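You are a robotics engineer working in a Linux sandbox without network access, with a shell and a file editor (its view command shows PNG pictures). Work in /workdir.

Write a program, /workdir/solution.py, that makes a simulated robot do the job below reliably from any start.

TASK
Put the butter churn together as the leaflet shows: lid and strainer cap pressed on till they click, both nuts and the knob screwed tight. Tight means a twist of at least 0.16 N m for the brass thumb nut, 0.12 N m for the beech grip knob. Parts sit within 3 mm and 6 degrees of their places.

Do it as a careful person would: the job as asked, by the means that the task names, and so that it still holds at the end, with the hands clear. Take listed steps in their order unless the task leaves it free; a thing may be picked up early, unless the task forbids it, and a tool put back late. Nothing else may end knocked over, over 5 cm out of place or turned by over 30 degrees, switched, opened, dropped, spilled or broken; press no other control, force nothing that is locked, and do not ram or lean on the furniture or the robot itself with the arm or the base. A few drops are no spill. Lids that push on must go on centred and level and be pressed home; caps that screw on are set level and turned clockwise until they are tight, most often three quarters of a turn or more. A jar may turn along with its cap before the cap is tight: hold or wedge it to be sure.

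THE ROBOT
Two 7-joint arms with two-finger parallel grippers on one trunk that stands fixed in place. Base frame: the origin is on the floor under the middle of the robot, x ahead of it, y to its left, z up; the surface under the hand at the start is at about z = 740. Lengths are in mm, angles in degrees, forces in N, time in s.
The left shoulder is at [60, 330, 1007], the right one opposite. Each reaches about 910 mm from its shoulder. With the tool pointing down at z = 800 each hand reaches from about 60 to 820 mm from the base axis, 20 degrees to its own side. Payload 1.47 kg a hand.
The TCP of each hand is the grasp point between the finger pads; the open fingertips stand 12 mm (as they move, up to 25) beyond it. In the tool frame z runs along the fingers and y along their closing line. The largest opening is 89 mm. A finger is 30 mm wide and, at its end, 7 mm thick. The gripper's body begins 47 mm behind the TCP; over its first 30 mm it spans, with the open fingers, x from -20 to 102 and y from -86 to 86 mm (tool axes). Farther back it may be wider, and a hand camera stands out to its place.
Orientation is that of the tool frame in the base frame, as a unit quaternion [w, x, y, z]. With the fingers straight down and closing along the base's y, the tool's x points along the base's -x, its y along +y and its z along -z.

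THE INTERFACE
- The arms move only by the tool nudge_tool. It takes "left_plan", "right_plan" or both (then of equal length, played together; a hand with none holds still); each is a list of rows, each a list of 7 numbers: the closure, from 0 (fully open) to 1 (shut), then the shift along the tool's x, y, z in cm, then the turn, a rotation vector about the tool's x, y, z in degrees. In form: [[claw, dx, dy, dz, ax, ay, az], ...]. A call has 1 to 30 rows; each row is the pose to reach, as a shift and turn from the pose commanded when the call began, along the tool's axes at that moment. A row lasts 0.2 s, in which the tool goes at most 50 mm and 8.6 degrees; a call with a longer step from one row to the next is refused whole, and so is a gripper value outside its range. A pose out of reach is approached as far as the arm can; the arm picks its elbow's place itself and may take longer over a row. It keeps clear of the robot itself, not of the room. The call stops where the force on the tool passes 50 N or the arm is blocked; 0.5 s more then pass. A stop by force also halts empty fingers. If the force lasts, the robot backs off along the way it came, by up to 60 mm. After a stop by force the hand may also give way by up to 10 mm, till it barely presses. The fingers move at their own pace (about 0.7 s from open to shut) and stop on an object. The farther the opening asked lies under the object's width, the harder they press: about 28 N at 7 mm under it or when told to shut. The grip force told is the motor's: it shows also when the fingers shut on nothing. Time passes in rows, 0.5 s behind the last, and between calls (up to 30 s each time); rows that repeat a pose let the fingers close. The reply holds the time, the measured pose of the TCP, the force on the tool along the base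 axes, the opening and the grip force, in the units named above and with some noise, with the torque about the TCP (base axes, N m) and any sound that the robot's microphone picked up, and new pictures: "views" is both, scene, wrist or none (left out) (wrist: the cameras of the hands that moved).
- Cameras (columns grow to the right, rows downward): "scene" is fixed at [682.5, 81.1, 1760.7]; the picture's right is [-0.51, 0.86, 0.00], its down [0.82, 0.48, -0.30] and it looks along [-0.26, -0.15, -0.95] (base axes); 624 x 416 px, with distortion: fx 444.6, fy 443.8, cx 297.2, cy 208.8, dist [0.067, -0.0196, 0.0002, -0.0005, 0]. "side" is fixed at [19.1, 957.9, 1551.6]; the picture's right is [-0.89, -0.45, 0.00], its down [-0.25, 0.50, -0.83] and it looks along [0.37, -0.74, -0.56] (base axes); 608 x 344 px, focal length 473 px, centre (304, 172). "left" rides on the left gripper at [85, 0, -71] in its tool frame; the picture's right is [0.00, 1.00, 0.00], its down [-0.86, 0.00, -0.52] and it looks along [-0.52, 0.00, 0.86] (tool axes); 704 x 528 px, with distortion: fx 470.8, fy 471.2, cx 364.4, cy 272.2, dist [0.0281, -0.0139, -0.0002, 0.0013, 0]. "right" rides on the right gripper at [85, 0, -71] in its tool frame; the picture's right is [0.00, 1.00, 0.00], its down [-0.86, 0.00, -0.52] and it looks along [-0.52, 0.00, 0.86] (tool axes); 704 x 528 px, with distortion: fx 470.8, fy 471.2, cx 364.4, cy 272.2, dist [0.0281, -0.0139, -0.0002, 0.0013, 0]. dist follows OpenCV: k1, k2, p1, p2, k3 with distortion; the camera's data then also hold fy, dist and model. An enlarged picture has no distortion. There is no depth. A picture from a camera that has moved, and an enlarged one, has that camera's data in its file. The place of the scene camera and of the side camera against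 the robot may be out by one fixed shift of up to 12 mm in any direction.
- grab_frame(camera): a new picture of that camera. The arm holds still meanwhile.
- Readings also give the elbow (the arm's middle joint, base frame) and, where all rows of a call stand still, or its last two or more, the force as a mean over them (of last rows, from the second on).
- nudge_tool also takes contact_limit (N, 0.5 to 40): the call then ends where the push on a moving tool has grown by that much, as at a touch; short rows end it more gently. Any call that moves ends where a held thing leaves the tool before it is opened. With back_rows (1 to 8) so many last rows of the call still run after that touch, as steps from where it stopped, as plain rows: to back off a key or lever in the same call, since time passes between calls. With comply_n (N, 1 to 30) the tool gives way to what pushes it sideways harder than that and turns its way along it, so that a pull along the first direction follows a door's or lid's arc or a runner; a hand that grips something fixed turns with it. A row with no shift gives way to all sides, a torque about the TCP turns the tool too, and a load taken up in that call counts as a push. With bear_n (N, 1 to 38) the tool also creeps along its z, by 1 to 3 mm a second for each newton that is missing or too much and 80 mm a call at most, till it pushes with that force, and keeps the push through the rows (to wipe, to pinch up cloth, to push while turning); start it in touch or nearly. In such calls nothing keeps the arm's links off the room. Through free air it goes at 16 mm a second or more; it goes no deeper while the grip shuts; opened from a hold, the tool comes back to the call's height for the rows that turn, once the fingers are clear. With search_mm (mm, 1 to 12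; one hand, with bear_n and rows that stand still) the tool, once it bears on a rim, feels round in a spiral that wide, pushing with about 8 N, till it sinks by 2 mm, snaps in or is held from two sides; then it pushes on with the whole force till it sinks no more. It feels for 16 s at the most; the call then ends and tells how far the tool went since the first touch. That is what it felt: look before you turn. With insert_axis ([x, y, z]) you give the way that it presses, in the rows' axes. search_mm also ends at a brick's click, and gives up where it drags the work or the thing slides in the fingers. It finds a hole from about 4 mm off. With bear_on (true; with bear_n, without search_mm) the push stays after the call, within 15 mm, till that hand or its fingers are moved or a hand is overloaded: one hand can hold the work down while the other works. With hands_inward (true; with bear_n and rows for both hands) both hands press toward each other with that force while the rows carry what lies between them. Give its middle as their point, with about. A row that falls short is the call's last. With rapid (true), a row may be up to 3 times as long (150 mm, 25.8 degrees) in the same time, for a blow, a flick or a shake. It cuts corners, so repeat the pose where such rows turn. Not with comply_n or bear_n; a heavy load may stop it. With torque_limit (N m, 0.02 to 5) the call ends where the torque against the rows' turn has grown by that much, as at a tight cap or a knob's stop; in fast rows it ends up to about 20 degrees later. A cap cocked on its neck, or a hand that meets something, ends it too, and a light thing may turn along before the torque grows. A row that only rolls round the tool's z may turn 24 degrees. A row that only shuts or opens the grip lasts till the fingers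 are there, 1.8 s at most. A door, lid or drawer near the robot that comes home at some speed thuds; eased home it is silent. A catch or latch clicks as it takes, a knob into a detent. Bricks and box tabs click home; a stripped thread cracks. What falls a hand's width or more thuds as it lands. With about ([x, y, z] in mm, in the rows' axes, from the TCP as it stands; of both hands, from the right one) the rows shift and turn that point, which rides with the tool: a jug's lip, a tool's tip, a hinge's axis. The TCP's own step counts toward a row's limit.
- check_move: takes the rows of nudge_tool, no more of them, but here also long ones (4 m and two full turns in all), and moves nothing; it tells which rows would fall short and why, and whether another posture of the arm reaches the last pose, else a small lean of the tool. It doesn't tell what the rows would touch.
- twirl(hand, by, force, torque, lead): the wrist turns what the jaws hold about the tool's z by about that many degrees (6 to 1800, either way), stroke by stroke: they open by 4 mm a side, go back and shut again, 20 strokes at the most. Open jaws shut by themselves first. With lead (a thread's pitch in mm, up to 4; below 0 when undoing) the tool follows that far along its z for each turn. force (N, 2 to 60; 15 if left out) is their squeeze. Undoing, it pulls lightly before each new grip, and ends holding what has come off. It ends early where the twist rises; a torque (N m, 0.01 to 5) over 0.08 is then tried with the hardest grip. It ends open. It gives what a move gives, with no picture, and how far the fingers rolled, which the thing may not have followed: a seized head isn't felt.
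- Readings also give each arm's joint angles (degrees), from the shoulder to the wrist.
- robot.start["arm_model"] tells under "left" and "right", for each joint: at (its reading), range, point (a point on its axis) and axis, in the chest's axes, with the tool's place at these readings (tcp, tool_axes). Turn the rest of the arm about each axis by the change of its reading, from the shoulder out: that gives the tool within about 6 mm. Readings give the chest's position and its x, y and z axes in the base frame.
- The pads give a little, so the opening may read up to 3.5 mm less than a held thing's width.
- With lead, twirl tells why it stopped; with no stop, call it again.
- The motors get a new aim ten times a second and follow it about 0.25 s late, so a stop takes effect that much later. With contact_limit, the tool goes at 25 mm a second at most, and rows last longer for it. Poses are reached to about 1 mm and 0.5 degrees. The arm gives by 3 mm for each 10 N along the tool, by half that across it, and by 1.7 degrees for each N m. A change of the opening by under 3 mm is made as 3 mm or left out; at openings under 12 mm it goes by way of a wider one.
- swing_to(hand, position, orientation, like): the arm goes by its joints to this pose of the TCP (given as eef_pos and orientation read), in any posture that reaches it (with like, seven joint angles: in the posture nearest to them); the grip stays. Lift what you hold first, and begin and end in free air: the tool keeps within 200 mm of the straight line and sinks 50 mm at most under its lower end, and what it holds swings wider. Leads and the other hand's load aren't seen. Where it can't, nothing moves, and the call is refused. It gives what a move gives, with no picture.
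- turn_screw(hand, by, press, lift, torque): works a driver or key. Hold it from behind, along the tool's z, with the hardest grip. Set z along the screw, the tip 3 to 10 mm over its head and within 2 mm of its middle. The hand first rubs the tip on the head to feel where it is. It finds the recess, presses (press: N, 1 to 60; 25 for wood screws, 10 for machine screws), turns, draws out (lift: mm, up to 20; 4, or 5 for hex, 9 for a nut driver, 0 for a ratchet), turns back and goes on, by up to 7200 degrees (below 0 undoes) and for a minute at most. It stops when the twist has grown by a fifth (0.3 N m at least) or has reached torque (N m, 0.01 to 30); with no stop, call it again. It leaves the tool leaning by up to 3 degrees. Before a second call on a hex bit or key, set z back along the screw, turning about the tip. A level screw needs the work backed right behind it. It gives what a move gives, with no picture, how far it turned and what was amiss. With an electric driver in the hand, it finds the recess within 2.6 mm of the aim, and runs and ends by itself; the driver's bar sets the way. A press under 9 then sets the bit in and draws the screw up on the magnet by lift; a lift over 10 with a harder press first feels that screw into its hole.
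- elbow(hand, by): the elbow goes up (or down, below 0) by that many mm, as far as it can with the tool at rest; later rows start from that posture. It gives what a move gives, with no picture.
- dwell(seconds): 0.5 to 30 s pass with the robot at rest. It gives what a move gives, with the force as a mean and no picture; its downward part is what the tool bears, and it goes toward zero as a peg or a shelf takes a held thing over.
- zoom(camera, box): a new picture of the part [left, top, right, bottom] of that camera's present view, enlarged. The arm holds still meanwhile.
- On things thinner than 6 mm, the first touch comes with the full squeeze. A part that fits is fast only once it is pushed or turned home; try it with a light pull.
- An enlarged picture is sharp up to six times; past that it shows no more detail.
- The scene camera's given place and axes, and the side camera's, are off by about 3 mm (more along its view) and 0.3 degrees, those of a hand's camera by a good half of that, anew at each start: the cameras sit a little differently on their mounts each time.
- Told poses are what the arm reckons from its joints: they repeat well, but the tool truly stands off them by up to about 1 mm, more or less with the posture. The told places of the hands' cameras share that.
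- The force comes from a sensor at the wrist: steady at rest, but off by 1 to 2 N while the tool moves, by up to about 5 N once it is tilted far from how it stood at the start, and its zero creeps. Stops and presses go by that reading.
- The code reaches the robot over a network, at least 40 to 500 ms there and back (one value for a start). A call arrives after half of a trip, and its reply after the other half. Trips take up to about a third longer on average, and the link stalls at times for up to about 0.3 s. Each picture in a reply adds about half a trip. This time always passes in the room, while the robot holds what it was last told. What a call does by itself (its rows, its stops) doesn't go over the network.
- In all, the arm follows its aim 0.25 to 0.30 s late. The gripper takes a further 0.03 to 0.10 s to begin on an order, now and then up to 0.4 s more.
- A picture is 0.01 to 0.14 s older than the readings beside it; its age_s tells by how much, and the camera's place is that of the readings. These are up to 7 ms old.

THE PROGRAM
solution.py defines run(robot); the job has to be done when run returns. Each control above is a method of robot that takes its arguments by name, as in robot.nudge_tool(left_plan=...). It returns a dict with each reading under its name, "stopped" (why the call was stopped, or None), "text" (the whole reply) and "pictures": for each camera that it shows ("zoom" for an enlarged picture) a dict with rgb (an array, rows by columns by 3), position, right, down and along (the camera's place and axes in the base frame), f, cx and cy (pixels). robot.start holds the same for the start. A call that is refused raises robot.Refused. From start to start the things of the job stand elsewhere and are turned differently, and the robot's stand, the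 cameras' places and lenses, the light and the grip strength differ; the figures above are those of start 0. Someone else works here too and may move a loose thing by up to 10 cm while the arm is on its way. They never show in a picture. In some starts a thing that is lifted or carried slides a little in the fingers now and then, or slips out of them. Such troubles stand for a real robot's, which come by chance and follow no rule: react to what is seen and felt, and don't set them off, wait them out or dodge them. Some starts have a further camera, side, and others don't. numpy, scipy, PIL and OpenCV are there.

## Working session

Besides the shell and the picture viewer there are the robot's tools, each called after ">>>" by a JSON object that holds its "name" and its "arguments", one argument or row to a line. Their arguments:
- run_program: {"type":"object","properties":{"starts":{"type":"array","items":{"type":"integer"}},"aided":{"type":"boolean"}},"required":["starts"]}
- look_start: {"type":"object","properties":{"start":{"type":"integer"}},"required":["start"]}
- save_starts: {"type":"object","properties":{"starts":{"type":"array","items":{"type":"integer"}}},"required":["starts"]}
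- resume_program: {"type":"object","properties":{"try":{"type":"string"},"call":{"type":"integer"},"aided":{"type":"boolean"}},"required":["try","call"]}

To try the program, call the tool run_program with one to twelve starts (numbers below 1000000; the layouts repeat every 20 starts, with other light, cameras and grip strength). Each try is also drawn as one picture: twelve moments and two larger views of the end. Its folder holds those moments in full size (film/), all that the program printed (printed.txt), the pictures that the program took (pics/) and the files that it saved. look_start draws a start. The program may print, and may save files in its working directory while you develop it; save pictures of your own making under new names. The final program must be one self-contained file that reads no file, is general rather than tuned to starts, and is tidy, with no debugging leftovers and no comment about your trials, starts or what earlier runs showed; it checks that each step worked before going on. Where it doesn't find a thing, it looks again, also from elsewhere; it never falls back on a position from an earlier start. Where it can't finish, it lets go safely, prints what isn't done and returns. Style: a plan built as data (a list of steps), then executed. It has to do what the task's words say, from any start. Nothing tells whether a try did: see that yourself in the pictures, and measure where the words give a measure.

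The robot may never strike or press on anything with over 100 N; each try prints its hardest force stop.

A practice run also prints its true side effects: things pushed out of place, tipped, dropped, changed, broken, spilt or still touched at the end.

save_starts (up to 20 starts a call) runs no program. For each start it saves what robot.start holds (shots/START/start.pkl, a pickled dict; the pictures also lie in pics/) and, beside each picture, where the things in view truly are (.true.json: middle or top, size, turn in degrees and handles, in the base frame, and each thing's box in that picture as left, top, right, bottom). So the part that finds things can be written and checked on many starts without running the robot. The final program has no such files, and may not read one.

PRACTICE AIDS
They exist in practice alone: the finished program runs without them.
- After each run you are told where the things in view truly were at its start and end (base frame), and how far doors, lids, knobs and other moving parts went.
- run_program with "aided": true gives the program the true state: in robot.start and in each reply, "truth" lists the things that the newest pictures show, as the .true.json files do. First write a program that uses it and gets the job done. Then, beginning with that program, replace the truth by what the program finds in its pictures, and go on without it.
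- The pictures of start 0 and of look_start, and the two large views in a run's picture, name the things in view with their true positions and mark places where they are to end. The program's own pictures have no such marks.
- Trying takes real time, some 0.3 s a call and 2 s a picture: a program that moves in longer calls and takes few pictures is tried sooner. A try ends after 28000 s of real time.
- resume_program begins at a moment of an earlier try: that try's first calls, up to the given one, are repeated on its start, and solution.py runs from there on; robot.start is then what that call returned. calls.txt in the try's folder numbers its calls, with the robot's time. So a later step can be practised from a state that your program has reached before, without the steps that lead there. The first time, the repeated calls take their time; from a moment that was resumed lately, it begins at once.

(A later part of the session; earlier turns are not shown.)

```bash
cd /workdir; cat src/f_parts.py
```

```text
# ---------------------------------------------------------------- the parts

AROUND, FINELY, HALVES = tuple(range(0, 360, 30)), tuple(range(0, 360, 10)), (90, 270)
LENGTHWISE = tuple(yaw for yaw in FINELY if abs(wrap(yaw, 180)) <= 30)
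CROSSWISE = tuple(yaw + 90 for yaw in LENGTHWISE)


@dataclass(frozen=True)
class Grasp:
    """Where the fingertips end on a part that lies at the origin, and how the hand may stand."""
    at: tuple
    width: float
    yaws: tuple = AROUND
    leans: tuple = (0, 15, -15, 25, -25)
    ahead: float = 0  # how far the middle of the pads lies beside that point
    mounts: bool = True  # if not, the part is laid down again to be taken anew
    turn: float = 0  # by so much it is then turned upright

    @property
    def opening(self):
        return self.width + 11


@dataclass(frozen=True)
class Posture:
    """A way for a part to lie on a level top: its looks, its grasps (the best first), its tilt."""
    shape: Shape
    grasps: tuple = ()
    tilt: float = 0

    @property
    def pose(self):
        tilted = turned('y', self.tilt)
        low = apply(tilted, self.shape.corners)[:, 2].min() if self.tilt else 0
        return frame(-apply(tilted, self.shape.middle)[0], 0, -low) @ tilted


@dataclass(frozen=True)
class Seat:
    """A part's place in the frame of its base."""
    base: str
    pose: np.ndarray
    entry: float  # from this height above the seat on it may touch
    loose: float  # from this height on it is guided and may be let go
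    yaw: float  # how the hand best stands
    peek: tuple = (0, 0, 45)  # the shift of the hand from which its camera sees the base


class Part:
    def __init__(self, name, side, postures, seat=None, stand=None):
        """The first posture is the upright one. stand names what it comes on, and how high."""
        self.name, self.side, self.postures, self.seat, self.stand = name, side, postures, seat, stand
        self.posture, self.pose = postures[0], None
        self.mounted = self.fallen = False
        self.view = None  # the picture in which it was last found after a fall
        self.setbacks = 0  # after each it is looked for, and taken, from another side
        self.clicks = 0  # how many clicks had been heard when it was picked up

    @property
    def shape(self):
        return self.posture.shape

    @property
    def place(self):
        """The level frame on which it lies."""
        return self.pose @ inverse(self.posture.pose)

    def lose(self):
        self.posture, self.pose, self.view, self.mounted, self.fallen = self.postures[0], None, None, False, True


def fetching(width, yaws=FINELY, along=0):
    """Grasps that only bring a part out of a tight spot."""
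    return [Grasp((along, 0, 1.7), width, yaws, (0, 25, -25, 45), ahead, mounts=False) for ahead in (0, 9, -9)]


def upright(shape, height, width, yaws=AROUND):
    """Close to other things a small part is taken with the pads' edges, or from the side."""
    grasps = [Grasp((0, 0, height), width, yaws, ahead=ahead) for ahead in (0, 8, -8)]
    return Posture(shape, (*grasps, Grasp((0, 0, height), width, yaws, (45,), mounts=False)))


def flat(shape, width, tilt=0, *first):
    """A thin part is taken with the fingertips on the table; if tilted, it leans on something."""
    grasps = [Grasp((0, 0, -2.5), width, FINELY, (0,), ahead, mounts=not tilt) for ahead in (0, 9, -9)]
    return Posture(shape, (*first, *grasps), tilt)


def lying(shape, width, length, tilt=90, along=0, yaws=(180,)):
    """A part that has fallen on its side, with its top toward x."""
    grasps = [Grasp((along, 0, 1.7), width, yaws, (-25,), mounts=False, turn=80),
              Grasp((along, 0, 1.7), width, (0, 180), mounts=False),
              *fetching(width + 4, LENGTHWISE, along), *fetching(length + 4, CROSSWISE)]
    return Posture(shape, tuple(grasp for grasp in grasps if grasp.opening < FULL_OPENING), tilt)


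def upturned(shape, width):
    return Posture(shape, (Grasp((0, 0, 1.7), width, AROUND, (-20,), 5, mounts=False, turn=77), *fetching(width)), 180)


def make_parts():
    crank = (28.5, 0, 56), 16
    nut = [upright(NUT, 4, 23), upturned(UPTURNED_NUT, 23), lying(LYING_NUT, 23, 20)]
    along_ridge = Grasp((0, 0, -2.5), 23, (70, 90, 110, 250, 270, 290), (0,))
    bar = [upright(BAR, 4.5, 26, HALVES), lying(BAR, 70, 20, 90, -4), lying(BAR, 70, 26, 134),
           lying(BAR, 70, 26, 180, yaws=(0, 180))]
    parts = [
        Part('jar', 'left', [Posture(JAR)]),
        Part('block', 'left', [Posture(BLOCK)]),
        Part('dasher', 'left', [Posture(DASHER, (Grasp((0, 0, 145), 7, (0, 90, 180, 270), (0,)),))],
             Seat('jar', frame(0, 0, 8), 20, 3, 180, (0, 0, 135)), ('block', 6)),
        Part('lid', 'left', [Posture(LID, (Grasp((53.1, 0, 52), 26, HALVES, (0,)),)), lying(LID, 70, 92, 90, 18)],
             Seat('jar', frame(0, 0, 130, -90), 43, 4, 180, (0, 120, 40))),
        Part('knob', 'left', [upright(KNOB, 31, 30), lying(KNOB, 30, 56, 80, 12)],
             Seat('lid', frame(*KNOB_STUD, 16), 13, 9, 270)),
        Part('strainer cap', 'left', [upright(CAP, 6, 23), upturned(OPEN_CAP, 23), lying(OPEN_CAP, 23, 20, 97)],
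             Seat('lid', frame(*STRAINER, 17), 8, 3.5, 270)),
        Part('leaflet', 'right', [Posture(LEAFLET)]),
        Part('crank wheel', 'right',
             [Posture(WHEEL, (Grasp(*crank, (0,), (0,)), Grasp(*crank, (180,), (0,), mounts=False)))],
             Seat('lid', frame(13, 0, 67) @ turned('y', 90), 12, 6, -90, (55, 0, 50))),
        Part('bearing bar', 'right', bar, Seat('lid', frame(53.1, 0, 72), 20, 3, -180)),
        Part('rest', 'right', [Posture(REST)]),
        Part('washer', 'right', [flat(WASHER, 23, 0, along_ridge), flat(WASHER, 23, 20)],
             Seat('lid', frame(0, 0, 19.5), 23, 8, -90), ('rest', 14)),
        Part('pinion', 'right', [upright(PINION, 4, 24), lying(LYING_PINION, 24, 20, yaws=(0, 180))],
             Seat('lid', frame(0, 0, 22.6), 20, 3, -90)),
        Part('first nut', 'right', nut, Seat('lid', frame(*STUDS[0], 82), 10, 8.6, -180)),
        Part('second nut', 'right', nut, Seat('lid', frame(*STUDS[1], 82), 10, 8.6, -180)),
    ]
    return {part.name: part for part in parts}


# Stances of the left hand from which the table is searched; the right hand's are mirrored.
LOOKOUTS = [(390, 190, 1130, 0, 0), (600, 200, 1130, 180, 0), (520, 300, 1130, 90, 0),
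            (330, 340, 1130, 30, 0), (420, 20, 1130, 0, 0), (480, 60, 1130, 270, 0)]
# Level tops, other than the table, on which a falling part may land, and their heights.
TOPS = {'lid': 16, 'block': 26, 'rest': 6}
ON_TABLE = (3, 3, 0.5, 0, 0, 6)
SURE_ROOM, LEAST_ROOM = 18.0, 5.0
CLEARING = lathe((10, 5), (30, 5), (50, 5), (90, 100), sides=12)


def swept(stance, points):
    """Where these points of the hand pass as it comes straight down to the stance."""
    heights = (0, 35, 70, 110) if abs(stance[4]) > 5 else (0,)
    return np.vstack([apply(tool_pose(raised(stance, height)), points) for height in heights])


class Bench:
    """Knows where the parts are, and looks for them."""

    def __init__(self, robot):
        readings = dict(robot.start)
        self.hands = {side: Hand(robot, side, readings) for side in ('left', 'right')}
        self.parts = make_parts()
        self.last_view = None

    def other_hand(self, hand):
        return self.hands['right' if hand.side == 'left' else 'left']

    def others(self, *but):
        held = [hand.load for hand in self.hands.values()]
        return [(part.shape, part.pose) for part in self.parts.values()
                if part.pose is not None and part not in (*but, *held)]

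    def seat_pose(self, part):
        pose = self.parts[part.seat.base].pose @ part.seat.pose
        if part.shape is PINION:
            pose = frame(*pose[:3, 3], yaw_of(self.parts['dasher'].pose))
        return pose

    def has_seat(self, part):
        """Whether what the part goes on is in its place."""
        return part.seat and (part.seat.base == 'jar' or self.parts[part.seat.base].mounted)

    def sits(self, part, height, aside):
        """Whether the part is on its seat, about this height above it and this far beside it at most."""
        seat = self.seat_pose(part)
        offset = (part.pose - seat)[:3, 3]
        return norm(offset[:2]) < aside and -5 < offset[2] < height + 2.5 and tilt_of(inverse(seat) @ part.pose) < 6

    def relocate(self, part, pose):
        """Notes where a part is; what is mounted together has moved together."""
        together = [other for other in self.parts.values() if other.mounted or other.shape is JAR]
        if part in together and part.shape in (JAR, LID) and part.pose is not None:
            change = pose @ inverse(part.pose)
            for other in together:
                other.pose = change @ other.pose
        part.pose = pose

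    # Looking closely

    def sight(self, hand, part, guess, spans=(6, 6, 0), turn=8, slack=ON_TABLE, earlier=()):
        """Looks at where the part should be. Gives its pose, or None."""
        self.last_view = hand.close_up(part.shape, guess, max(spans) + 4)
        return best_fit(part.shape, recognise(part.shape, [self.last_view, *earlier], guess, spans, turn, slack,
                                              self.others(part) + hand.in_the_way()))

    def sight_on_seat(self, hand, part, height):
        """Looks for the part up to this height above its seat. Gives its pose, or None."""
        seat = self.seat_pose(part)
        guess = (seat if part.pose is None else part.pose).copy()
        guess[:3, 3] = seat[:3, 3] + (0, 0, height / 2)
        turn = 0 if part.shape is WHEEL else 180 if part.pose is None else 6
        return self.sight(hand, part, guess, (0, 0, height / 2 + 5), turn, (0.6, 0.6, 2, 1, 1, 2))

    def identify(self, hand, part, place, again=False):
        """Sees whether the part lies near this place. Notes where, and in which posture."""
        view = self.last_view = hand.close_up(part.shape, place @ part.posture.pose, 28 if part.fallen else 14)
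        views, found = [view, part.view] if part.view and again else [view], []
        others = self.others(part) + hand.in_the_way()
        turn = 6 if part.shape is LEAFLET else 180 if part.fallen or part.pose is None else 20
        for posture in part.postures if part.fallen else [part.posture]:
            shape = posture.shape
            for pose, score in recognise(shape, views, place @ posture.pose, (10, 10, 0), turn, ON_TABLE, others):
                shown = view.extent(shape, pose, others)
                if score > shape.share and (not part.fallen or shown > 0.7 * view.extent(shape, pose)):
                    found.append(((score - 0.4) * shown if part.fallen else score, posture, pose))
        if found:
            _, part.posture, pose = max(found, key=lambda entry: entry[0])
            part.view = view if part.fallen else None
            self.relocate(part, pose)
        return bool(found)

    # Searching

    def likely_places(self, hand, part, view, middle, spans, keep):
        """Places on the level around this middle where the view shows something like the part, and how like."""
        others = hand.in_the_way() + ([] if part.mounted else self.others(part))
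        mask = view.mask(others, middle[2] + 1)
        for posture in part.postures if part.fallen else [part.posture]:
            shape = FROM_AFAR.get(posture.shape, posture.shape)
            yaws = np.unique(np.arange(12) * shape.period_at(posture.pose) / 12)
            if shape is LEAFLET or part.mounted:
                yaws = np.arange(-120, -59, 4)
            for pose in scan(shape, view, [frame(*middle, yaw) @ posture.pose for yaw in yaws], spans, keep, mask):
                pose, score = fit(shape, pose, [view], ON_TABLE, others, frame(*apply(pose, shape.middle)), 4)
                yield score * view.extent(shape, pose, others) / view.extent(shape, pose), pose @ inverse(posture.pose)

    def places(self, hand, part, view):
        """Where a part may be: where it was, on its stand, on the table, or on top of something."""
        if part.pose is not None:
            yield part.place
        if part.stand and self.parts[part.stand[0]].pose is not None:
            yield self.parts[part.stand[0]].pose @ frame(z=part.stand[1])
        height = TABLE + (part.seat.pose[2, 3] if part.mounted else 0)
        likely = list(self.likely_places(hand, part, view, (560, 0, height), (300, 540), 8))
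        for name, height in TOPS.items():
            top = self.parts[name]
            if part.fallen and top is not part and top.pose is not None:
                likely += [(score, place) for score, place in
                           self.likely_places(hand, part, view, apply(top.pose, (0, 0, height)), (0, 0), 2)
                           if top.shape.distance(top.pose, apply(place, [(0, 0, -2)])) < 0]
        tried = []
        for _, place in sorted(likely, key=lambda entry: -entry[0]):
            if len(tried) < 6 and all(math.dist(place[:3, 3], other) > 5 for other in tried):
                tried.append(place[:3, 3])
                yield place

    def spot(self, hand, part, view):
        """Looks for the part from where the hand stands. Tells whether it was found."""
        if part.fallen and part.pose is None and self.has_seat(part):
            part.pose = self.sight_on_seat(hand, part, part.seat.entry)
            if part.pose is not None:
                return True
        return any(self.identify(hand, part, place) for place in self.places(hand, part, view))

    def find(self, hand, parts):
        """Searches for the parts from one lookout after the other. Gives those that were not found."""
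        first = sum(part.setbacks for part in parts) % len(LOOKOUTS)
        for lookout in LOOKOUTS[first:] + LOOKOUTS[:first]:
            if parts:
                hand.look_out(lookout)
                view = hand.overview()
                parts = [part for part in parts if not self.spot(hand, part, view)]
        return parts

    def take_stock(self, hand):
        """Looks again for the churn and for the loose things on this hand's side."""
        churn = self.parts['lid' if self.parts['lid'].mounted else 'jar']
        loose = [part for part in self.parts.values() if part.side == hand.side and not part.mounted
                 and part is not hand.load and part.shape not in (JAR, LEAFLET)]
        missing = self.find(hand, [churn, *sorted(loose, key=lambda part: part.pose is None)])
        if churn in missing:
            raise Trouble(f'the {churn.name} is not found')
        for part in loose:
            if part in missing:
                part.lose()
            elif part.fallen and self.has_seat(part):
                part.mounted = self.sits(part, part.seat.loose, 8)

    # Room for the hand

    def room(self, points, floor=-math.inf, *but):
        """How far these points stay from what rises over the floor."""
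        middle = points.mean(axis=0)
        reach = norm(points - middle, axis=1).max() + SURE_ROOM
        return min([SURE_ROOM] + [shape.distance(pose, points, floor) for shape, pose in self.others(*but)
                                  if norm(pose[:2, 3] - middle[:2]) < reach + norm(shape.corners, axis=1).max()])

    def roomiest(self, hand, stances, points, best_yaw, enough, floor=-math.inf, *but):
        """The easiest stance with enough room for these points of the hand, else one of the roomiest."""
        stances, rooms = [stance for stance in stances if hand.reaches(raised(stance, 100))], []
        stances.sort(key=lambda stance: abs(stance[3] - best_yaw) + 30 * abs(stance[4]))
        for stance in stances:
            rooms.append(self.room(swept(stance, points), floor, *but))
            if rooms[-1] >= enough:
                return stance, rooms[-1]
        if not rooms:
            return None, -math.inf
        first = next(index for index, room in enumerate(rooms) if room >= max(rooms) - 0.2 * abs(max(rooms)))
        return stances[first], rooms[first]
```

```bash
cd /workdir; cat src/g_job.py
```

```text
# ---------------------------------------------------------------- the job

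# Where a part is tried, one after the other, if it bears on the rim of its seat.
TAPS = [(0, 0), *(apply(frame(yaw=yaw), (1.3, 0, 0))[:2] for yaw in (90, 270, 30, 210, 150, 330))]


def grasp_stance(hand, place, grasp, yaw, lean):
    """The stance for a grasp of a part on this place; a leaning pad keeps its low corner up."""
    lift = 14 * abs(math.sin(math.radians(lean))) * (grasp.at[2] < 10)
    tips = place @ frame(*grasp.at) @ frame(0, 0, lift, yaw) @ frame(grasp.ahead) @ turned('y', lean) @ DOWN
    return stance_of(tips @ frame(z=-tip_reach(grasp.width)), hand.easy_yaw)


def carry_stance(hand, pose):
    """The stance that brings the held part to this pose."""
    stance = stance_of(pose @ inverse(hand.grip), hand.easy_yaw)
    stance[:3] += pose[:3, 3] - (tool_pose(stance) @ hand.grip)[:3, 3]
    return stance


def squared(grip, aim, part, grasp):
    """The grip after the fingers have shut: they centre the part and turn its flats to them."""
    if part.shape.period and part.shape is not PINION:
        grip[:3, :3] = aim[:3, :3]
    grip[1, 3] -= apply(grip @ inverse(part.posture.pose), grasp.at)[1]
    return grip


class Job(Bench):
    # Picking up and laying down

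    def best_stance(self, hand, part, place, grasp):
        """How the hand best stands for this grasp of the part on this place, and the room it has there."""
        stances = [grasp_stance(hand, place, grasp, yaw, lean) for yaw in grasp.yaws for lean in grasp.leans]
        return self.roomiest(hand, stances, hand_points(grasp.opening), hand.easy_yaw + wrap(70 * part.setbacks, 240),
                             SURE_ROOM, place[2, 3] + 1, part)

    def choose_grasp(self, hand, part):
        """The first of the part's grasps with enough room, else the roomiest, and the stance for it."""
        choices = []
        for grasp in part.posture.grasps:
            choices.append((grasp, *self.best_stance(hand, part, part.place, grasp)))
            if choices[-1][2] > LEAST_ROOM:
                break
        grasp, stance, room = max(choices, key=lambda choice: choice[2])
        if room < -LEAST_ROOM:
            raise Trouble(f'there is no room to take the {part.name}')
        return grasp, stance

    def hover(self, hand, part, height):
        """Brings the hand this far over the part, ready for a grasp. Gives the grasp and its stance."""
        grasp, stance = self.choose_grasp(hand, part)
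        hand.aim_opening(grasp.opening + (19 if height > 50 else 0))
        hand.travel(raised(stance, apply(part.pose, part.shape.corners)[:, 2].max() + height - stance[2]))
        return grasp, stance

    def look_from_above(self, hand, part):
        for _ in range(3):
            if hand.contorted:
                hand.park()
            if part.pose is None:
                self.take_stock(hand)
            if part.pose is None:
                raise Trouble(f'the {part.name} is not found')
            self.hover(hand, part, 70)
            if not part.fallen:
                part.pose = self.sight(hand, part, part.pose)
            elif not self.identify(hand, part, part.place, again=True):
                part.lose()
                part.setbacks += 1
            if part.pose is not None:
                return
        raise Trouble(f'the {part.name} cannot be made out from above')

    def take(self, hand, part):
        self.look_from_above(hand, part)
        grasp, stance = self.hover(hand, part, 50)
        if hand.touches(stance) and hand.stance[2] > stance[2] + 4:
            part.setbacks += 1
            raise Trouble(f'something is in the way of the {hand.side} hand')
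        seen = part.pose
        if grasp.mounts:
            seen = self.sight(hand, part, part.pose, (3, 3, 0), 3, (1, 1, 0.7, 0, 0, 2), [self.last_view])
        if seen is None:
            raise Trouble(f'the {part.name} is not between the fingers')
        hand.set_opening(0)
        if hand.opening < 2 or grasp.mounts and abs(hand.opening - grasp.width + 0.5) > 2.5:
            raise Trouble(f'the fingers shut to {hand.opening:.0f} mm on the {part.name}')
        hand.load, hand.grasp, hand.held_width, part.clicks = part, grasp, hand.opening, hand.clicks
        hand.grip = squared(inverse(hand.pose) @ seen, inverse(tool_pose(stance)) @ part.pose, part, grasp)
        tallest = max(apply(pose, shape.corners)[:, 2].max() for shape, pose in self.others(self.parts['leaflet']))
        hand.carry_height = min(TRAVEL, tallest + 25 + norm(apply(hand.grip, part.shape.corners), axis=1).max())
        self.draw_out(hand)
        hand.rise()

    def draw_out(self, hand):
        """If something hangs over the part just taken, draws the part out from under it."""
        shape, pose = hand.load.shape, hand.pose @ hand.grip
        load = apply(pose, np.linspace(shape.middle, shape.corners[::1 + len(shape.corners) // 120], 5).reshape(-1, 3))
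        column = np.vstack([load + (0, 0, height) for height in range(0, 240, 15)])
        own, top = np.vstack([load, apply(hand.pose, hand_points(hand.opening))]), load[:, 2].max()
        if self.room(column, top + 5) > 2:
            return
        for shift in (apply(frame(yaw=yaw), (far, 0, 5)) for far in (20, 40, 60, 90) for yaw in AROUND):
            on_the_way = min(self.room(own + share * shift, TABLE + 5) for share in (0.3, 0.6, 1))
            if on_the_way > min(self.room(own, TABLE + 5), 3) - 1 and self.room(column + shift, top + 5) > LEAST_ROOM:
                hand.lift(5)
                hand.touches(hand.stance + (*shift[:2], 0, 0, 0))
                return

    def check_grip(self, hand):
        """Looks at the held part, which may have slid between the pads. Tells whether it was made out."""
        part = hand.load
        if hand.lost_load:
            raise Trouble(f'the {part.name} slipped out of the fingers')
        view = hand.close_up(part.shape, hand.pose @ hand.grip, 10)
        pose, fingers = hand.pose @ hand.grip, hand.in_the_way()[:1]
        pads = hand.pose @ frame(z=tip_reach(hand.opening) - 8) @ turned('y', -hand.stance[4])
        spin = 12 if part.shape is PINION else 0
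        poses = [moved(pose, pads, (0, 0, 0, 0, tilt, 0)) @ frame(yaw=yaw)
                 for tilt in range(-18, 19, 3) for yaw in range(-spin, spin + 1, 3)]
        guesses = search(part.shape, view, poses, grid(0, 0, 14, step=0.5), 0.7, fingers)
        kept, score = fit(part.shape, pose, [view], (0.3, 0.3, 0.5, 0.3, 0.4, 0.3), fingers, pads, 1)
        slid = [fit(part.shape, guess, [view], (0.4, 0.3, 2, 0.3, 1.5, 0.3 + spin / 6), fingers, pads, 1.5)
                for guess in guesses]
        seen = best_fit(part.shape, [(kept, score + 0.06), *slid])
        if seen is None:
            return False
        if norm(apply(seen, part.shape.corners) - apply(pose, part.shape.corners), axis=1).max() > 1:
            hand.grip = inverse(hand.pose) @ seen
        return True

    def free_spot(self, hand):
        """Seeks where to lay the held part on the table, close by, so that it is easy to take again.

        Gives the hand's stance, and the posture and place that the part will have.
        """
        part = hand.load
        lean = stance_of(part.pose @ inverse(hand.grip), 0)[4] + hand.grasp.turn
        own = np.vstack([apply(hand.grip, part.shape.corners), hand_points(hand.grasp.opening)])
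        spots = sorted(grid(120, 160, 0, step=20) + (500, 220 * hand.outward, TABLE),
                       key=lambda spot: (-self.room(CLEARING + spot), math.dist(spot, part.pose[:3, 3])))
        for enough, spot, yaw in product((SURE_ROOM, LEAST_ROOM), spots, (90, 120, 60, 270, 240, 300)):
            pose = tool_pose((0, 0, 0, yaw * hand.outward, lean))
            middle, lowest = apply(pose @ hand.grip, part.shape.middle), apply(pose, own)[:, 2].min()
            stance = np.array([*spot - (*middle[:2], lowest), yaw * hand.outward, lean])
            posture = min(part.postures, key=lambda posture: abs(posture.tilt - tilt_of(pose @ hand.grip)))
            place = frame(*spot, heading_of(pose @ hand.grip))
            if (hand.reaches(raised(stance, 100)) and hand.reaches(withdrawn(stance, 70))
                    and self.room(swept(stance, own)) >= enough
                    and self.best_stance(hand, part, place, posture.grasps[0])[1] >= enough):
                return stance, posture, place
        raise Trouble(f'there is no free spot for the {part.name}')

    def set_down(self, hand):
        """Lays the held part on the table; the dasher, which cannot stand there, goes in the jar."""
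        part = hand.load
        if part.shape is DASHER:
            stance, posture, place = carry_stance(hand, self.seat_pose(part)), part.posture, self.seat_pose(part)
        else:
            stance, posture, place = self.free_spot(hand)
        hand.travel(raised(stance, 150 if part.shape is DASHER else 30))
        hand.touches(raised(stance, -12), pace=2.5)
        hand.release()
        part.lose()
        part.posture, part.pose = posture, place @ posture.pose

    # Putting on

    def look_at(self, hand, name):
        base = self.parts[name]
        seen = self.sight(hand, base, base.pose, (8, 8, 0), 8, (3, 3, 1, 0, 0, 3))
        if seen is None:
            raise Trouble(f'the {name} is not where it was')
        self.relocate(base, frame(*seen[:3, 3], yaw_of(seen)))

    def seat_stance(self, hand, part, yaw):
        return carry_stance(hand, self.seat_pose(part) @ frame(yaw=yaw))

    def lower_onto(self, hand, part):
        """Brings the held part down onto its seat. Tells whether it went on."""
        seat = part.seat
        yaws = np.arange(0, 360, part.shape.period or 15)
        stances = [self.seat_stance(hand, part, yaw) for yaw in yaws]
        best, _ = self.roomiest(hand, [raised(stance, seat.loose) for stance in stances],
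                                hand_points(hand.grasp.width + 9, hollow=True), seat.yaw, 0)
        if best is None:
            raise Trouble(f'the seat of the {part.name} is out of reach')
        yaw = min(zip(yaws, stances), key=lambda pair: abs(pair[1][3] - best[3]))[0]
        hand.travel(raised(self.seat_stance(hand, part, yaw), seat.entry) + (*seat.peek, 0, 0))
        if not self.check_grip(hand):
            raise Trouble(f'the {part.name} cannot be made out in the fingers')
        self.look_at(hand, seat.base)
        height = seat.entry + 3
        hand.move(raised(self.seat_stance(hand, part, yaw), seat.entry + max(seat.peek[2] - 15, 20)), pace=20)
        for tap in TAPS:
            goal = self.seat_stance(hand, part, yaw) + (*tap, 0, 0, 0)
            bears = hand.touches(raised(goal, height + 3)) or hand.touches(raised(goal, -7), pace=1.5, force=7)
            self.check_grip(hand)
            height, aside = self.miss(hand)
            if bears and height < seat.loose and aside < 4:
                return True
            if not seat.loose < height < seat.entry + 3 or aside > 4:
                break
            hand.lift(6)
        hand.lift(max(seat.entry - height, 0) + 25)
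        return False

    def miss(self, hand):
        """How far the held part is above its seat, and beside it."""
        offset = (hand.pose @ hand.grip - self.seat_pose(hand.load))[:3, 3]
        return offset[2], norm(offset[:2])

    def inspect(self, hand, part, height):
        """Sees that the part sits on its seat, at most this height above it."""
        if part.shape is not LID:  # the lid hides its base
            self.look_at(hand, part.seat.base)
        part.pose = self.sight_on_seat(hand, part, height)
        if part.pose is None or not self.sits(part, height, 3.5):
            part.lose()
            raise Trouble(f'the {part.name} is not seen to sit right')

    # Screwing

    def hold_churn(self, hand):
        """Grips the lid, so that the churn does not turn along with a screw."""
        at, lean, opening, width = HOLDS[hand.side]
        lid, hold = self.parts['lid'], frame(*at) @ turned('y', lean) @ DOWN @ frame(z=-tip_reach(width))
        hand.aim_opening(opening)
        hand.travel(withdrawn(stance_of(lid.pose @ hold, hand.easy_yaw), 80))
        self.look_at(hand, 'lid')
        stance = stance_of(lid.pose @ hold, hand.easy_yaw)
        hand.move(withdrawn(stance, 60), pace=10)
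        hand.approach(stance)
        hand.set_opening(0)
        if abs(hand.opening - width) > 3:
            raise Trouble(f'the {hand.side} hand has no hold of the lid')

    def slow_stroke(self, hand, stance, width, enough):
        """Turns on through 48 degrees with the hardest grip. Gives the greatest twist that was felt."""
        hand.approach(stance + (0, 0, 0, 24, 0))
        hand.play([[0] * 6] * 3)
        free, peak = hand.reading('wrist_torque')[2], 0.0
        hand.set_opening(0)
        for _ in range(16):
            hand.play([[0] * 5 + [3]] * 3)
            peak = max(peak, hand.reading('wrist_torque')[2] - free)
            if peak > enough:
                break
        hand.set_opening(width + 7)
        return peak

    def tighten(self, hand, stance, screw):
        """Takes the part deeper and draws it tight. Gives the greatest twist that was felt."""
        hand.move(stance + (0, 0, 0, 24, 0))
        peak, enough = 0.0, screw.twist + 0.06
        for _ in range(4):
            peak = max(peak, self.slow_stroke(hand, raised(stance, -screw.deeper), screw.width, enough))
            if not screw.twist / 2 < peak < enough:
                break
        hand.move(stance, pace=2)
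        return peak

    def run_down(self, hand, stance, screw):
        """Turns the part down its stud, stroke by stroke. Tells whether it got tight."""
        for stroke in range(14):
            hand.twist(-ROLL_LIMIT - hand.roll, 23)
            hand.set_opening(screw.width - 4)
            stiff = hand.twist(2 * ROLL_LIMIT, 15, torque_limit=0.1)
            hand.set_opening(screw.width + 7)
            if (stiff or stroke > 9) and self.tighten(hand, stance, screw) > screw.twist:
                return True
        return False

    # Steps of the plan

    def survey(self, side):
        hand = self.hands[side]
        hand.set_opening(FULL_OPENING)
        for lookout in LOOKOUTS:
            hand.look_out(lookout)
            if hand.calibrate():
                break
        else:
            raise Trouble(f'the {side} camera does not make out its fingers')
        for part in self.find(hand, [part for part in self.parts.values() if part.side == side and part.pose is None]):
            if part.seat or part.shape is JAR:
                raise Trouble(f'the {part.name} is not found')

    def put_on(self, name):
        part = self.parts[name]
        hand = self.hands[part.side]
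        for _ in range(6):
            if hand.load:
                self.set_down(hand)
            if part.pose is None:
                self.take_stock(hand)
            if part.pose is None:
                raise Trouble(f'the {name} is not found')
            if part.mounted:
                break
            self.take(hand, part)
            if hand.grasp.mounts:
                if not any(self.lower_onto(hand, part) for _ in range(2)):
                    raise Trouble(f'the {name} does not go onto its seat')
                part.pose, part.mounted = hand.pose @ hand.grip, True
                hand.release()
                break
        else:
            raise Trouble(f'the {name} does not get upright')
        self.inspect(hand, part, part.seat.loose)

    def press_home(self, name, opening, height, yaw):
        """Presses on the part's middle with the fingertips till it clicks."""
        part = self.parts[name]
        hand = self.hands[part.side]
        if not part.mounted:
            self.put_on(name)
        point = apply(self.seat_pose(part), (0, 0, height + tip_reach(opening)))
        stance = np.array([*point, yaw_of(self.parts['lid'].pose) + yaw, 0])
        hand.aim_opening(opening)
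        hand.travel(raised(stance, 60))
        hand.approach(raised(stance, 12))
        free = hand.reading('ft_force')[2]
        if not hand.touches(raised(stance, -4), pace=1.5):
            raise Trouble(f'the {name} is not under the fingers')
        while hand.clicks == part.clicks and hand.reading('ft_force')[2] - free < 44:
            if hand.play([[0, 0, 1.5, 0, 0, 0]] * 2) or hand.stance[2] < stance[2] - 6:
                break
        hand.back_off(60)
        if hand.clicks == part.clicks:
            raise Trouble(f'the {name} did not click')
        self.inspect(hand, part, 0)

    def screw_tight(self, name, screw):
        part = self.parts[name]
        hand = self.hands[part.side]
        holder = self.other_hand(hand)
        if not part.mounted:
            self.put_on(name)
        hand.park()
        self.hold_churn(holder)
        stance = np.array([*self.seat_pose(part)[:3, 3], part.seat.yaw + 90 + yaw_of(self.parts['lid'].pose), 0])
        hand.aim_opening(screw.width + 20)
        hand.travel(raised(stance, part.shape.corners[:, 2].max() + 70))
        self.inspect(hand, part, part.seat.loose)
        stance[:3] = *part.pose[:2, 3], self.seat_pose(part)[2, 3] + screw.height + tip_reach(screw.width)
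        hand.aim_opening(screw.width + 7)
        hand.move(raised(stance, 30), pace=10)
        hand.approach(stance)
        tight = self.run_down(hand, stance, screw)
        hand.move(raised(stance, 45), pace=10)
        holder.set_opening(holder.opening + 15)
        holder.back_off(80)
        if not tight:
            raise Trouble(f'the {name} did not get tight')
        self.inspect(hand, part, 0)

    # Carrying the plan out

    def come_clear(self):
        """Lifts both hands out of the work; only a load stays in the fingers."""
        for hand in self.hands.values():
            if hand.lost_load:
                hand.load.lose()
                hand.load = None
            if not hand.load and hand.stance[2] < TRAVEL - 30:
                hand.set_opening(hand.opening + 9)
                hand.back_off(40)
            hand.rise()

    def carry_out(self, action, subject, *details):
        """Does one step of the plan, anew after each trouble. Tells whether it is done."""
        hand = self.hands[subject if subject in self.hands else self.parts[subject].side]
        for attempt in range(8):
            try:
                if attempt:
                    self.come_clear()
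                self.other_hand(hand).park()
                if hand.contorted and not hand.load:
                    hand.park()
                if attempt and subject in self.parts:
                    self.take_stock(hand)
                action(self, subject, *details)
                return True
            except Trouble as trouble:
                print(f'Trouble: {trouble}.')
        return False

    def finish(self):
        """Lays down what is still held, and takes both hands away."""
        for _ in range(3):
            try:
                self.come_clear()
                for hand in self.hands.values():
                    if hand.load:
                        self.set_down(hand)
                    hand.park()
                return
            except Trouble as trouble:
                print(f'Trouble: {trouble}.')


@dataclass(frozen=True)
class Screw:
    width: float
    height: float  # of the fingertips above the seat, where they turn clear of everything
    deeper: float  # by so much they may go down for a short stroke
    twist: float  # N m


THUMB_NUT, GRIP_KNOB = Screw(22.6, 11.3, 6.5, 0.16), Screw(29.6, 41, 0, 0.12)

# How each hand holds the lid: fingertips in the lid's frame, lean, opening, width.
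HOLDS = {'left': ((-26, 12, 29.6), -45, 20, 6), 'right': ((45, 0, 62), 90, FULL_OPENING, 70.4)}

PLAN = [
    (Job.survey, 'right'),
    (Job.survey, 'left'),
    (Job.put_on, 'dasher'),
    (Job.put_on, 'lid'),
    (Job.press_home, 'lid', 16, 19.5, 360),
    (Job.put_on, 'washer'),
    (Job.put_on, 'pinion'),
    (Job.put_on, 'crank wheel'),
    (Job.put_on, 'bearing bar'),
    (Job.put_on, 'first nut'),
    (Job.screw_tight, 'first nut', THUMB_NUT),
    (Job.put_on, 'second nut'),
    (Job.screw_tight, 'second nut', THUMB_NUT),
    (Job.put_on, 'strainer cap'),
    (Job.press_home, 'strainer cap', 0, 16, 385),
    (Job.put_on, 'knob'),
    (Job.screw_tight, 'knob', GRIP_KNOB),
]


def run(robot):
    job, steps = Job(robot), list(PLAN)
    while steps and job.carry_out(*steps[0]):
        del steps[0]
    job.finish()
    for action, subject, *_ in steps:
        print(f'Not done: {action.__name__.replace("_", " ")}: {subject}.')
    if not steps:
        print('The churn is put together.')
```

```bash
cd /workdir; cat src/z_dev.py; cat exp21.py; cat t2.py; cat vt.py; cat /tmp/t6.py; cat /tmp/f.sh; cat lg lr tr
```

```text
# ================= practice logging (not part of the final program)
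import time as _time
np.set_printoptions(precision=1, suppress=True, linewidth=200)
_N={'glass churn jar':JAR,'beech dasher':DASHER,'brass washer':WASHER,'brass pinion':PINION,'crank wheel':WHEEL,'red bearing bar':BAR,'red churn lid':LID,'brass thumb nut':NUT,'white strainer cap':CAP,'beech grip knob':KNOB,'washer rest':REST,'dasher block':BLOCK,'leaflet':LEAFLET}
_S={'n':0,'truth':[],'clock':0,'score':0}
_LOG=open('log.txt','w')
def _log(*a): print('%4d %5.0f'%(_S['n'],_S['clock']),*a,file=_LOG,flush=True)
_print=print
def print(*a,**k):
    _print(*a,**k)
    if 'file' not in k: _log('PRINT',*a)
def _show(p): return None if p is None else np.array([*p[:3,3],yaw_of(p),tilt_of(p)])
def _truth(shape,pose):
    shape={id(LYING_PINION):PINION,id(LYING_NUT):NUT,id(UPTURNED_NUT):NUT,id(OPEN_CAP):CAP}.get(id(shape),shape)
    c=[t for t in _S['truth'] if _N.get(t['name']) is shape]
    if not c: return ''
    t=min(c,key=lambda t:norm(np.array(t['centre'][:2])-pose[:2,3]))
    off={id(LID):5.5,id(WHEEL):11.5}.get(id(shape),0); a=np.radians(t['yaw'])
    return 'TRUE %s'%np.array([t['centre'][0]-off*np.cos(a),t['centre'][1]-off*np.sin(a),t['foot_top_z'][0],t['yaw'],t['tilt']])
_call=Hand.call
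_TQ=[]
def _c(self,control,**a):
    r=_call(self,control,**a); _S['n']+=1; _S['clock']=r.get('clock',_S['clock'])
    _TQ.append(r.get(self.side+'_wrist_torque',[0,0,0])[2])
    t=r.get('truth')
    if t and r.get('pictures'): _S['truth']=t['things'] if isinstance(t,dict) else t
    if r.get(self.side+'_gripper_force',0)>5: _S['F']=r[self.side+'_gripper_force']
    extra=[l[:200] for l in r['text'].split('\n') if l.startswith('heard') or 'reach' in l or 'search' in l or 'felt' in l]
    if r['stopped'] and 'held thing' in r['stopped'] and self.load: _log('SLIP',self.load.name,self.stance,control)
    if r['stopped'] or extra or control=='swing_to' or 'search_mm' in a: _log('   ',self.side,control,[k for k in a if 'plan' not in k],(r['stopped'] or '')[:60],extra,self.stance,'F',self.reading('ft_force'),'w',self.opening,'J',self.reading('joint angles').round())
    return r
Hand.call=_c
_bf=best_fit
def best_fit(shape,fits):
    _S['score']=max([f[1] for f in fits],default=0); _S['best']=max(fits,key=lambda f:f[1],default=(None,0))[0]; return _bf(shape,fits)
_sight=Bench.sight
def _s(self,hand,part,guess,*a,**k):
    p=_sight(self,hand,part,guess,*a,**k)
    _log('  sight' if p is not None else '  MISS ',part.name,'%.2f'%_S['score'],_show(_S['best']),'guess',_show(guess),_truth(part.shape,guess)); return p
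Bench.sight=_s
_cg=Job.check_grip
def _g(self,hand):
    g=hand.grip.copy(); part=hand.load
    try: return _cg(self,hand)
    finally:
        b=_S['best']
        if b is not None:
            d=inverse(hand.pose)@b; at=np.array(hand.grasp.at)
            _log('  grip',part.name,'%.2f'%_S['score'],'d',apply(d,at)-apply(g,at),Rotation.from_matrix(d[:3,:3]@g[:3,:3].T).as_rotvec(degrees=True),'at',apply(g,at),'SLID' if not np.allclose(g,hand.grip) else '','w',hand.opening,'F',hand.reading('gripper_force'),_show(b),_truth(part.shape,b))
Job.check_grip=_g
def _wrap(cls,name,after=None):
    f=getattr(cls,name)
    def w(self,*a,**k):
        r=f(self,*a,**k); _log(' ',name,after(self,r,*a)); return r
    setattr(cls,name,w)
_wrap(Hand,'calibrate',lambda s,r:(s.side,r,round(_S['score'],2),s.camera_fix[:3,3]))
_rm=Bench.roomiest
def _rm2(self,*a):
    r=_rm(self,*a); _S.setdefault('rooms',[]).append(round(float(r[1]),1)); return r
Bench.roomiest=_rm2
_cgr=Job.choose_grasp
def _cgr2(self,hand,part):
    _S['rooms']=[]; r=None
    try: r=_cgr(self,hand,part)
    finally: _log('  choose',part.name,'tilt',part.posture.tilt,_S['rooms'],r and r[1])
    return r
Job.choose_grasp=_cgr2
_wrap(Job,'free_spot',lambda s,r,h:(r[0],r[1].tilt,_show(r[2])))
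_wrap(Job,'miss',lambda s,r,h:(h.load.name,(h.pose@h.grip)[:3,3]-s.seat_pose(h.load)[:3,3]))
_do=Job.draw_out
def _do2(self,hand):
    a=hand.stance; w=hand.opening; _do(self,hand); _log('  took',hand.load.name,'w',w,'drawn',(hand.stance-a)[:3].round())
Job.draw_out=_do2
_rec=recognise
def recognise(shape,*a):
    f=_rec(shape,*a); _S.setdefault('rec',[]).append(max([x[1] for x in f],default=0)); return f
_idf=Bench.identify
def _idf2(self,hand,part,place,*a,**k):
    _S['rec']=[]; r=_idf(self,hand,part,place,*a,**k)
    _log('  found' if r else '  none ',part.name,' '.join('%.2f'%x for x in _S['rec']),_show(part.pose if r else place),_truth(part.shape,place) if r else ''); return r
Bench.identify=_idf2
_wrap(Job,'lower_onto',lambda s,r,h,p:(p.name,r,'off',(h.pose@h.grip)[:3,3]-s.seat_pose(p)[:3,3],h.stance,h.reading('ft_force')))
_wrap(Job,'tighten',lambda s,r,h,*a:(round(float(r),2),'F',_S.get('F'),' '.join('%d'%(100*q) for q in _TQ[-24:])))
_wrap(Job,'hold_churn',lambda s,r,h:(h.opening,h.reading('ft_force'),h.reading('joint angles').round()))
_go=Hand.go
def _gg(self,goal,*a,**k):
    _S['depth']=_S.get('depth',0)+1
    if _S['depth']>1: _log('   SHORT',self.side,'goal',goal,'at',self.stance,'J',self.reading('joint angles').round(),self.readings['text'][:150].replace('\n',' | '))
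    try: return _go(self,goal,*a,**k)
    finally: _S['depth']-=1
Hand.go=_gg
import pickle as _pk, glob as _gl
def _save(job,index):
    st={'index':index,'n':_S['n'],'parts':{k:(p.pose,p.mounted,p.clicks,p.postures.index(p.posture),p.fallen) for k,p in job.parts.items()},
        'hands':{k:{a:(getattr(h,a) if a!='load' else h.load and h.load.name) for a in ('closure','drift','camera_fix','yaw_offset','mount','lens_pose','load','grip','clicks')} for k,h in job.hands.items()},
        'lens':{k:h.lens and (h.lens.eye,h.lens.matrix,h.lens.focal,h.lens.size) for k,h in job.hands.items()},'readings':{k:v for k,v in job.hands['left'].readings.items() if k.startswith(('left_','right_'))}}
    _pk.dump(st,open('state_%04d.pkl'%_S['n'],'wb'))
def _step(f,index):
    def w(self,*a):
        _log('STEP',f.__name__,a); _save(self,index); return f(self,*a)
    w.__name__=f.__name__; return w
PLAN[:]=[(_step(s[0],i),*s[1:]) for i,s in enumerate(PLAN) if not(_FAST and s[0].__name__=='screw_tight') and (not _STATE or i>=_STATE['index'])]
if _STATE:
    _init=Bench.__init__
    def _i(self,robot):
        robot.start={**_STATE['readings'],**robot.start}
        _init(self,robot); _S['n']=_STATE['n']
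        for k,(pose,m,c,*x) in _STATE['parts'].items():
            p=self.parts[k]; p.pose,p.mounted,p.clicks=pose,m,c
            if x: p.posture,p.fallen=p.postures[x[0]],x[1]
        for k,d in _STATE['hands'].items():
            h=self.hands[k]; h.__dict__.update(d); h.load=h.load and self.parts[h.load]
            if _STATE['lens'][k]:
                h.lens=View.__new__(View); h.lens.eye,h.lens.matrix,h.lens.focal,h.lens.size=_STATE['lens'][k]
    Bench.__init__=_i

import random as _rnd
_rnd.seed()
_TODO={n:_rnd.randint(8,12) for n in _DROPS}
_play=Hand.play
def _p2(self,rows,**o):
    part=self.load
    if part and part.name in _TODO and self.grasp.mounts:
        k=_TODO[part.name]; _TODO[part.name]-=len(rows)
        if _TODO[part.name]<=0:
            del _TODO[part.name]
            _play(self,rows[:max(k,1)],**o)
            low=apply(self.pose@self.grip,part.shape.corners)[:,2].min()
            lean=_rnd.choice([20,30,40])+self.stance[4] if low>815 and part.shape not in (LID,DASHER,WHEEL) else 0
            st=self.stance
            if lean: _play(self,[[0,0,0,0,-lean*j/8,0] for j in range(1,9)])
            self.load=None; w=self.opening; self.closure=1-(w+8)/FULL_OPENING; _play(self,[[0]*6]*2); self.closure=1.0
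            _play(self,[[0,0,0,0,lean*j/8,0] for j in range(1,9)]); self.load=part
            self.call('grab_frame',camera='scene')
            _log('INJECT',part.name,'lean',lean,'low %.0f'%low,st,_truth(part.shape,frame(*st[:3])))
            raise Trouble(f'the {part.name} slipped out of the fingers')
    return _play(self,rows,**o)
Hand.play=_p2
_co=Job.carry_out
class _Stop(Exception): pass
_pr=print
def print(*a,**k):
    _pr(*a,**k)
    if 'file' not in k and 'Trouble' in str(a[0]):
        _S['tr']=_S.get('tr',0)+(3 if 'not found' in a[0] else 1)
        if _S['tr']>4: _S['tr']=-99; raise _Stop()
def _co2(self,*a):
    _S['tr']=0
    try: ok=_co(self,*a)
    except _Stop: ok=False
    if not ok:
        _log('GIVEUP',a[1:]); self.finish(); self.parts[a[1]].side='none'; PLAN_SKIP.add(a[1])
    return True
PLAN_SKIP=set()
def _co3(self,*a):
    return True if a[1] in PLAN_SKIP else _co2(self,*a)
Job.carry_out=_co3
exec(open('vt.py').read())
exec(''.join(open('src/'+f).read() for f in ('e_hand.py','f_parts.py','g_job.py')))
class H:
    load=None
    def __init__(s,tool,side): s.tool,s.side=tool,side; s.outward=1 if side=='left' else -1; s.easy_yaw=160.*s.outward
    def in_the_way(s): return [(finger_shape(40),s.tool)]
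    reaches=Hand.reaches
def bench(run,n):
    b=Job.__new__(Job); b.parts=make_parts(); b.hands={}
    fs=[f for f in sorted(glob.glob(f'runs/{run}/state_*.pkl')) if int(f[-8:-4])<=n]
    st=pickle.load(open(fs[-1],'rb'))
    for k,(pose,m,c,*x) in st['parts'].items(): b.parts[k].pose,b.parts[k].mounted=pose,m
    return b
def overviews(run,n,side,k=3):
    return [int(l.split()[0]) for l in open(f'runs/{run}/calls.txt') if l.split()[0].isdigit() and int(l.split()[0])>n+1 and 'grab_frame' in l][:k]
if __name__=='__main__':
  for run,n,name,xy in [('041_start1',119,'washer',(537,-300)),('041_start6',123,'washer',(731,-263)),('041_start4',123,'washer',(586,-174)),('041_start5',119,'washer',(505,-71)),('041_start0',616,'pinion',(356,-202)),
     ('041_start0',890,'first nut',(562,-67)),('041_start2',1319,'second nut',(570,-300)),('041_start4',347,'first nut',(340,-27)),('041_start6',1098,'first nut',(394,-172)),('041_start6',1740,'strainer cap',(511,485)),('041_start6',2163,'knob',(578,196))]:
    b=bench(run,n); part=b.parts[name]; part.lose(); out=[]
    for c in overviews(run,n,part.side):
        v,tool=cview(run,c,part.side); h=H(tool,part.side); t=time.time()
        pl=list(b.places(h,part,v)); d=[round(math.dist(p[:2,3],xy)) for p in pl]
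        out.append((c,bool(v.shows(v.project(np.array([*xy,745.])),10)),next((i for i,x in enumerate(d) if x<12),None),round(time.time()-t,1)))
    print(run,name,out)
import json,glob,os,sys,time
exec(''.join(open('/workdir/src/'+f).read() for f in ('a_head.py','b_shape.py','c_models.py','d_vision.py')))
SHAPES={k:globals()[k.upper()] for k in 'jar dasher lid washer pinion wheel bar nut cap knob block rest leaflet'.split()}
np.set_printoptions(precision=2,suppress=True,linewidth=170)
from PIL import Image,ImageDraw
def load(path):
    path=path.replace('.png',''); d=json.load(open(path+'.json'))
    d['rgb']=cv2.imread(path+'.png')[:,:,::-1].copy(); return d
NAMES={'glass churn jar':'jar','beech dasher':'dasher','brass washer':'washer','brass pinion':'pinion','crank wheel':'wheel','red bearing bar':'bar','red churn lid':'lid','brass thumb nut':'nut','white strainer cap':'cap','beech grip knob':'knob','washer rest':'rest','dasher block':'block','leaflet':'leaflet'}
def tpose(t):
    k=NAMES[t['name']]; off={'lid':5.5,'wheel':11.5}.get(k,0); a=np.radians(t['yaw'])
    return k,frame(t['centre'][0]-off*np.cos(a),t['centre'][1]-off*np.sin(a),t['foot_top_z'][0],t['yaw'])
def truths(path):
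    d=json.load(open(path.replace('.png','')+'.true.json')); d=d['things'] if isinstance(d,dict) else d
    return [tpose(t) for t in d if t['name'] in NAMES]
def overlay(view,items,crop=True,w=640,h=480,text='',n=260):
    im=np.clip(view.rgb,0,255).astype(np.uint8); allp=[]
    for it in items:
        shape,pose=it[:2]; others=it[2] if len(it)>2 else ()
        _,px,nr=view.edge_points(shape,pose,n,others); allp.append(px)
    P=np.vstack(allp); P=P[view.shows(P)] if view.shows(P).any() else np.array([[0,0],view.size])
    lo,hi=(P.min(0)-10,P.max(0)+10) if crop else (np.zeros(2),view.size)
    s=min(w/(hi-lo)[0],h/(hi-lo)[1]); c=(lo+hi)/2
    M=np.array([[s,0,w/2-s*c[0]],[0,s,h/2-s*c[1]]]); out=cv2.warpAffine(im,M,(w,h),flags=cv2.INTER_CUBIC)
    for px,col in zip(allp,[(0,255,0),(0,255,255),(255,0,255),(255,255,0)]*9):
        for p in px@M[:,:2].T+M[:,2]:
            if abs(p).max()<5000: cv2.circle(out,(int(p[0]*16),int(p[1]*16)),14,col,-1,cv2.LINE_AA,4)
    cv2.putText(out,text,(4,16),0,0.5,(255,255,0),1,cv2.LINE_AA); return out
def sheet(ims,cols=3,out='/tmp/m.png'):
    ims=list(ims); ims+= [np.zeros_like(ims[0])]*(-len(ims)%cols)
    Image.fromarray(np.vstack([np.hstack(ims[i:i+cols]) for i in range(0,len(ims),cols)])).save(out)
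def show(p): return np.array([*p[:3,3],yaw_of(p),tilt_of(p)])
import pickle
from pk import pic
def rview(run,n):
    """calibrated view and tool pose for call n of a run"""
    d=glob.glob('/workdir/runs/%s*'%run)[0]; st=pickle.load(open(sorted(glob.glob(d+'/state_*.pkl'))[-1],'rb'))
    f=pic(run,n); p=load(f); AX=('right','down','along')
    cam=frame(*p['position']); cam[:3,:3]=Rotation.from_matrix(np.transpose([p[a] for a in AX])).as_matrix()
    side=p.get('of') or p.get('camera')
    return p,cam,st
def cview(run,n,side):
    p,cam,st=rview(run,n); h=st['hands'][side]; tool=cam@inverse(h['mount']); c=tool@h['camera_fix']@h['mount']
    return View({**p,**dict(zip(('right','down','along'),c[:3,:3].T)),'position':c[:3,3]}),tool
__name__='x'; exec(open('t2.py').read())
cases=[('043_start10',251,(432,-117),163),('043_start10',255,(432,-117),163),('043_start10',273,(432,-117),163),('043_start10',300,(426,-111),154),('043_start10',326,(430,-111),155),('043_start10',352,(433,-111),156),('043_start10',370,(433,-111),156),('043_start12',205,(424,-44),54),('043_start8',196,(436,-72),0),('043_start8',200,(436,-72),0)]
for run,c,xy,yaw in cases:
    v,tool=cview(run,c,'right'); out=[]
    for ph in range(0,30,5):
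        sh=Shape([t for t in [apply(turned('z',ph),t) for t in teeth([0,15.8])]],cores=[lathe((9.9,0),(9.9,15.8))])
        P=Posture(sh,(),90); fits=recognise(sh,[v],frame(*xy,740,yaw)@P.pose,(5,5,0),180 if 'start8' in run else 20,ON_TABLE,[(finger_shape(50),tool)])
        out.append(max(f[1] for f in fits))
    up=max(f[1] for f in recognise(PINION,[v],frame(*xy,740),(10,10,0),180,ON_TABLE,[]))
    print(run,c,np.array(out),'upright %.2f'%up, v.extent(sh,frame(*xy,740,yaw)@P.pose),v.extent(PINION,frame(*xy,740)))
f () 
{ 
    ./lg $1 300 | awk -v a=$2 -v b=$3 '$1>=a && $1<=b' | grep -E "$4" | sed 's/ 0\. \]/]/g; s/ 0\.\]/]/g; s/ F \[.*w / w /; s/ J .*//' | cut -c1-${6:-135} | head -${5:-14}
}
#!/bin/bash
sed 's/guess \[[^]]*\]//; s/stopped in row [0-9]* ([a-z]* hand): //; s/the force on the tool chan[a-z ]*/touch/; s/array//g; s/  */ /g; s/\[ /[/g; s/nudge_tool //' runs/$1*/log.txt | cut -c1-${2:-210}
#!/bin/bash
# lr RUN from to [width]: log lines between two call numbers, without routine stops
./lg $1 400 | awk -v a=$2 -v b=$3 '$1>=a && $1<=b' | grep -v "touch\[\]" | sed 's/ 0\. \]/]/g; s/ 0\.\]/]/g' | cut -c1-${4:-150}
#!/bin/bash
# short list of the notable lines of the runs that begin with $1
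for d in runs/$1*; do r=$(basename $d); echo == $r; ./lg $r 400 | awk '/STEP survey \(.left/{q=1} /STEP/&&!/survey/{p=1} p' | grep -E "SLID|SLIP|MISS|PRINT|SHORT|thud|search_mm|False${2:+|$2}" | sed 's/F \[.*w / w /; s/ at \[[^]]*\]//; s/ J \[.*//; s/TRUE.*//; s/\[.bear_n., .search_mm., .insert_axis.\]/search/' | cut -c1-${4:-125} | head -${3:-14}; done
```

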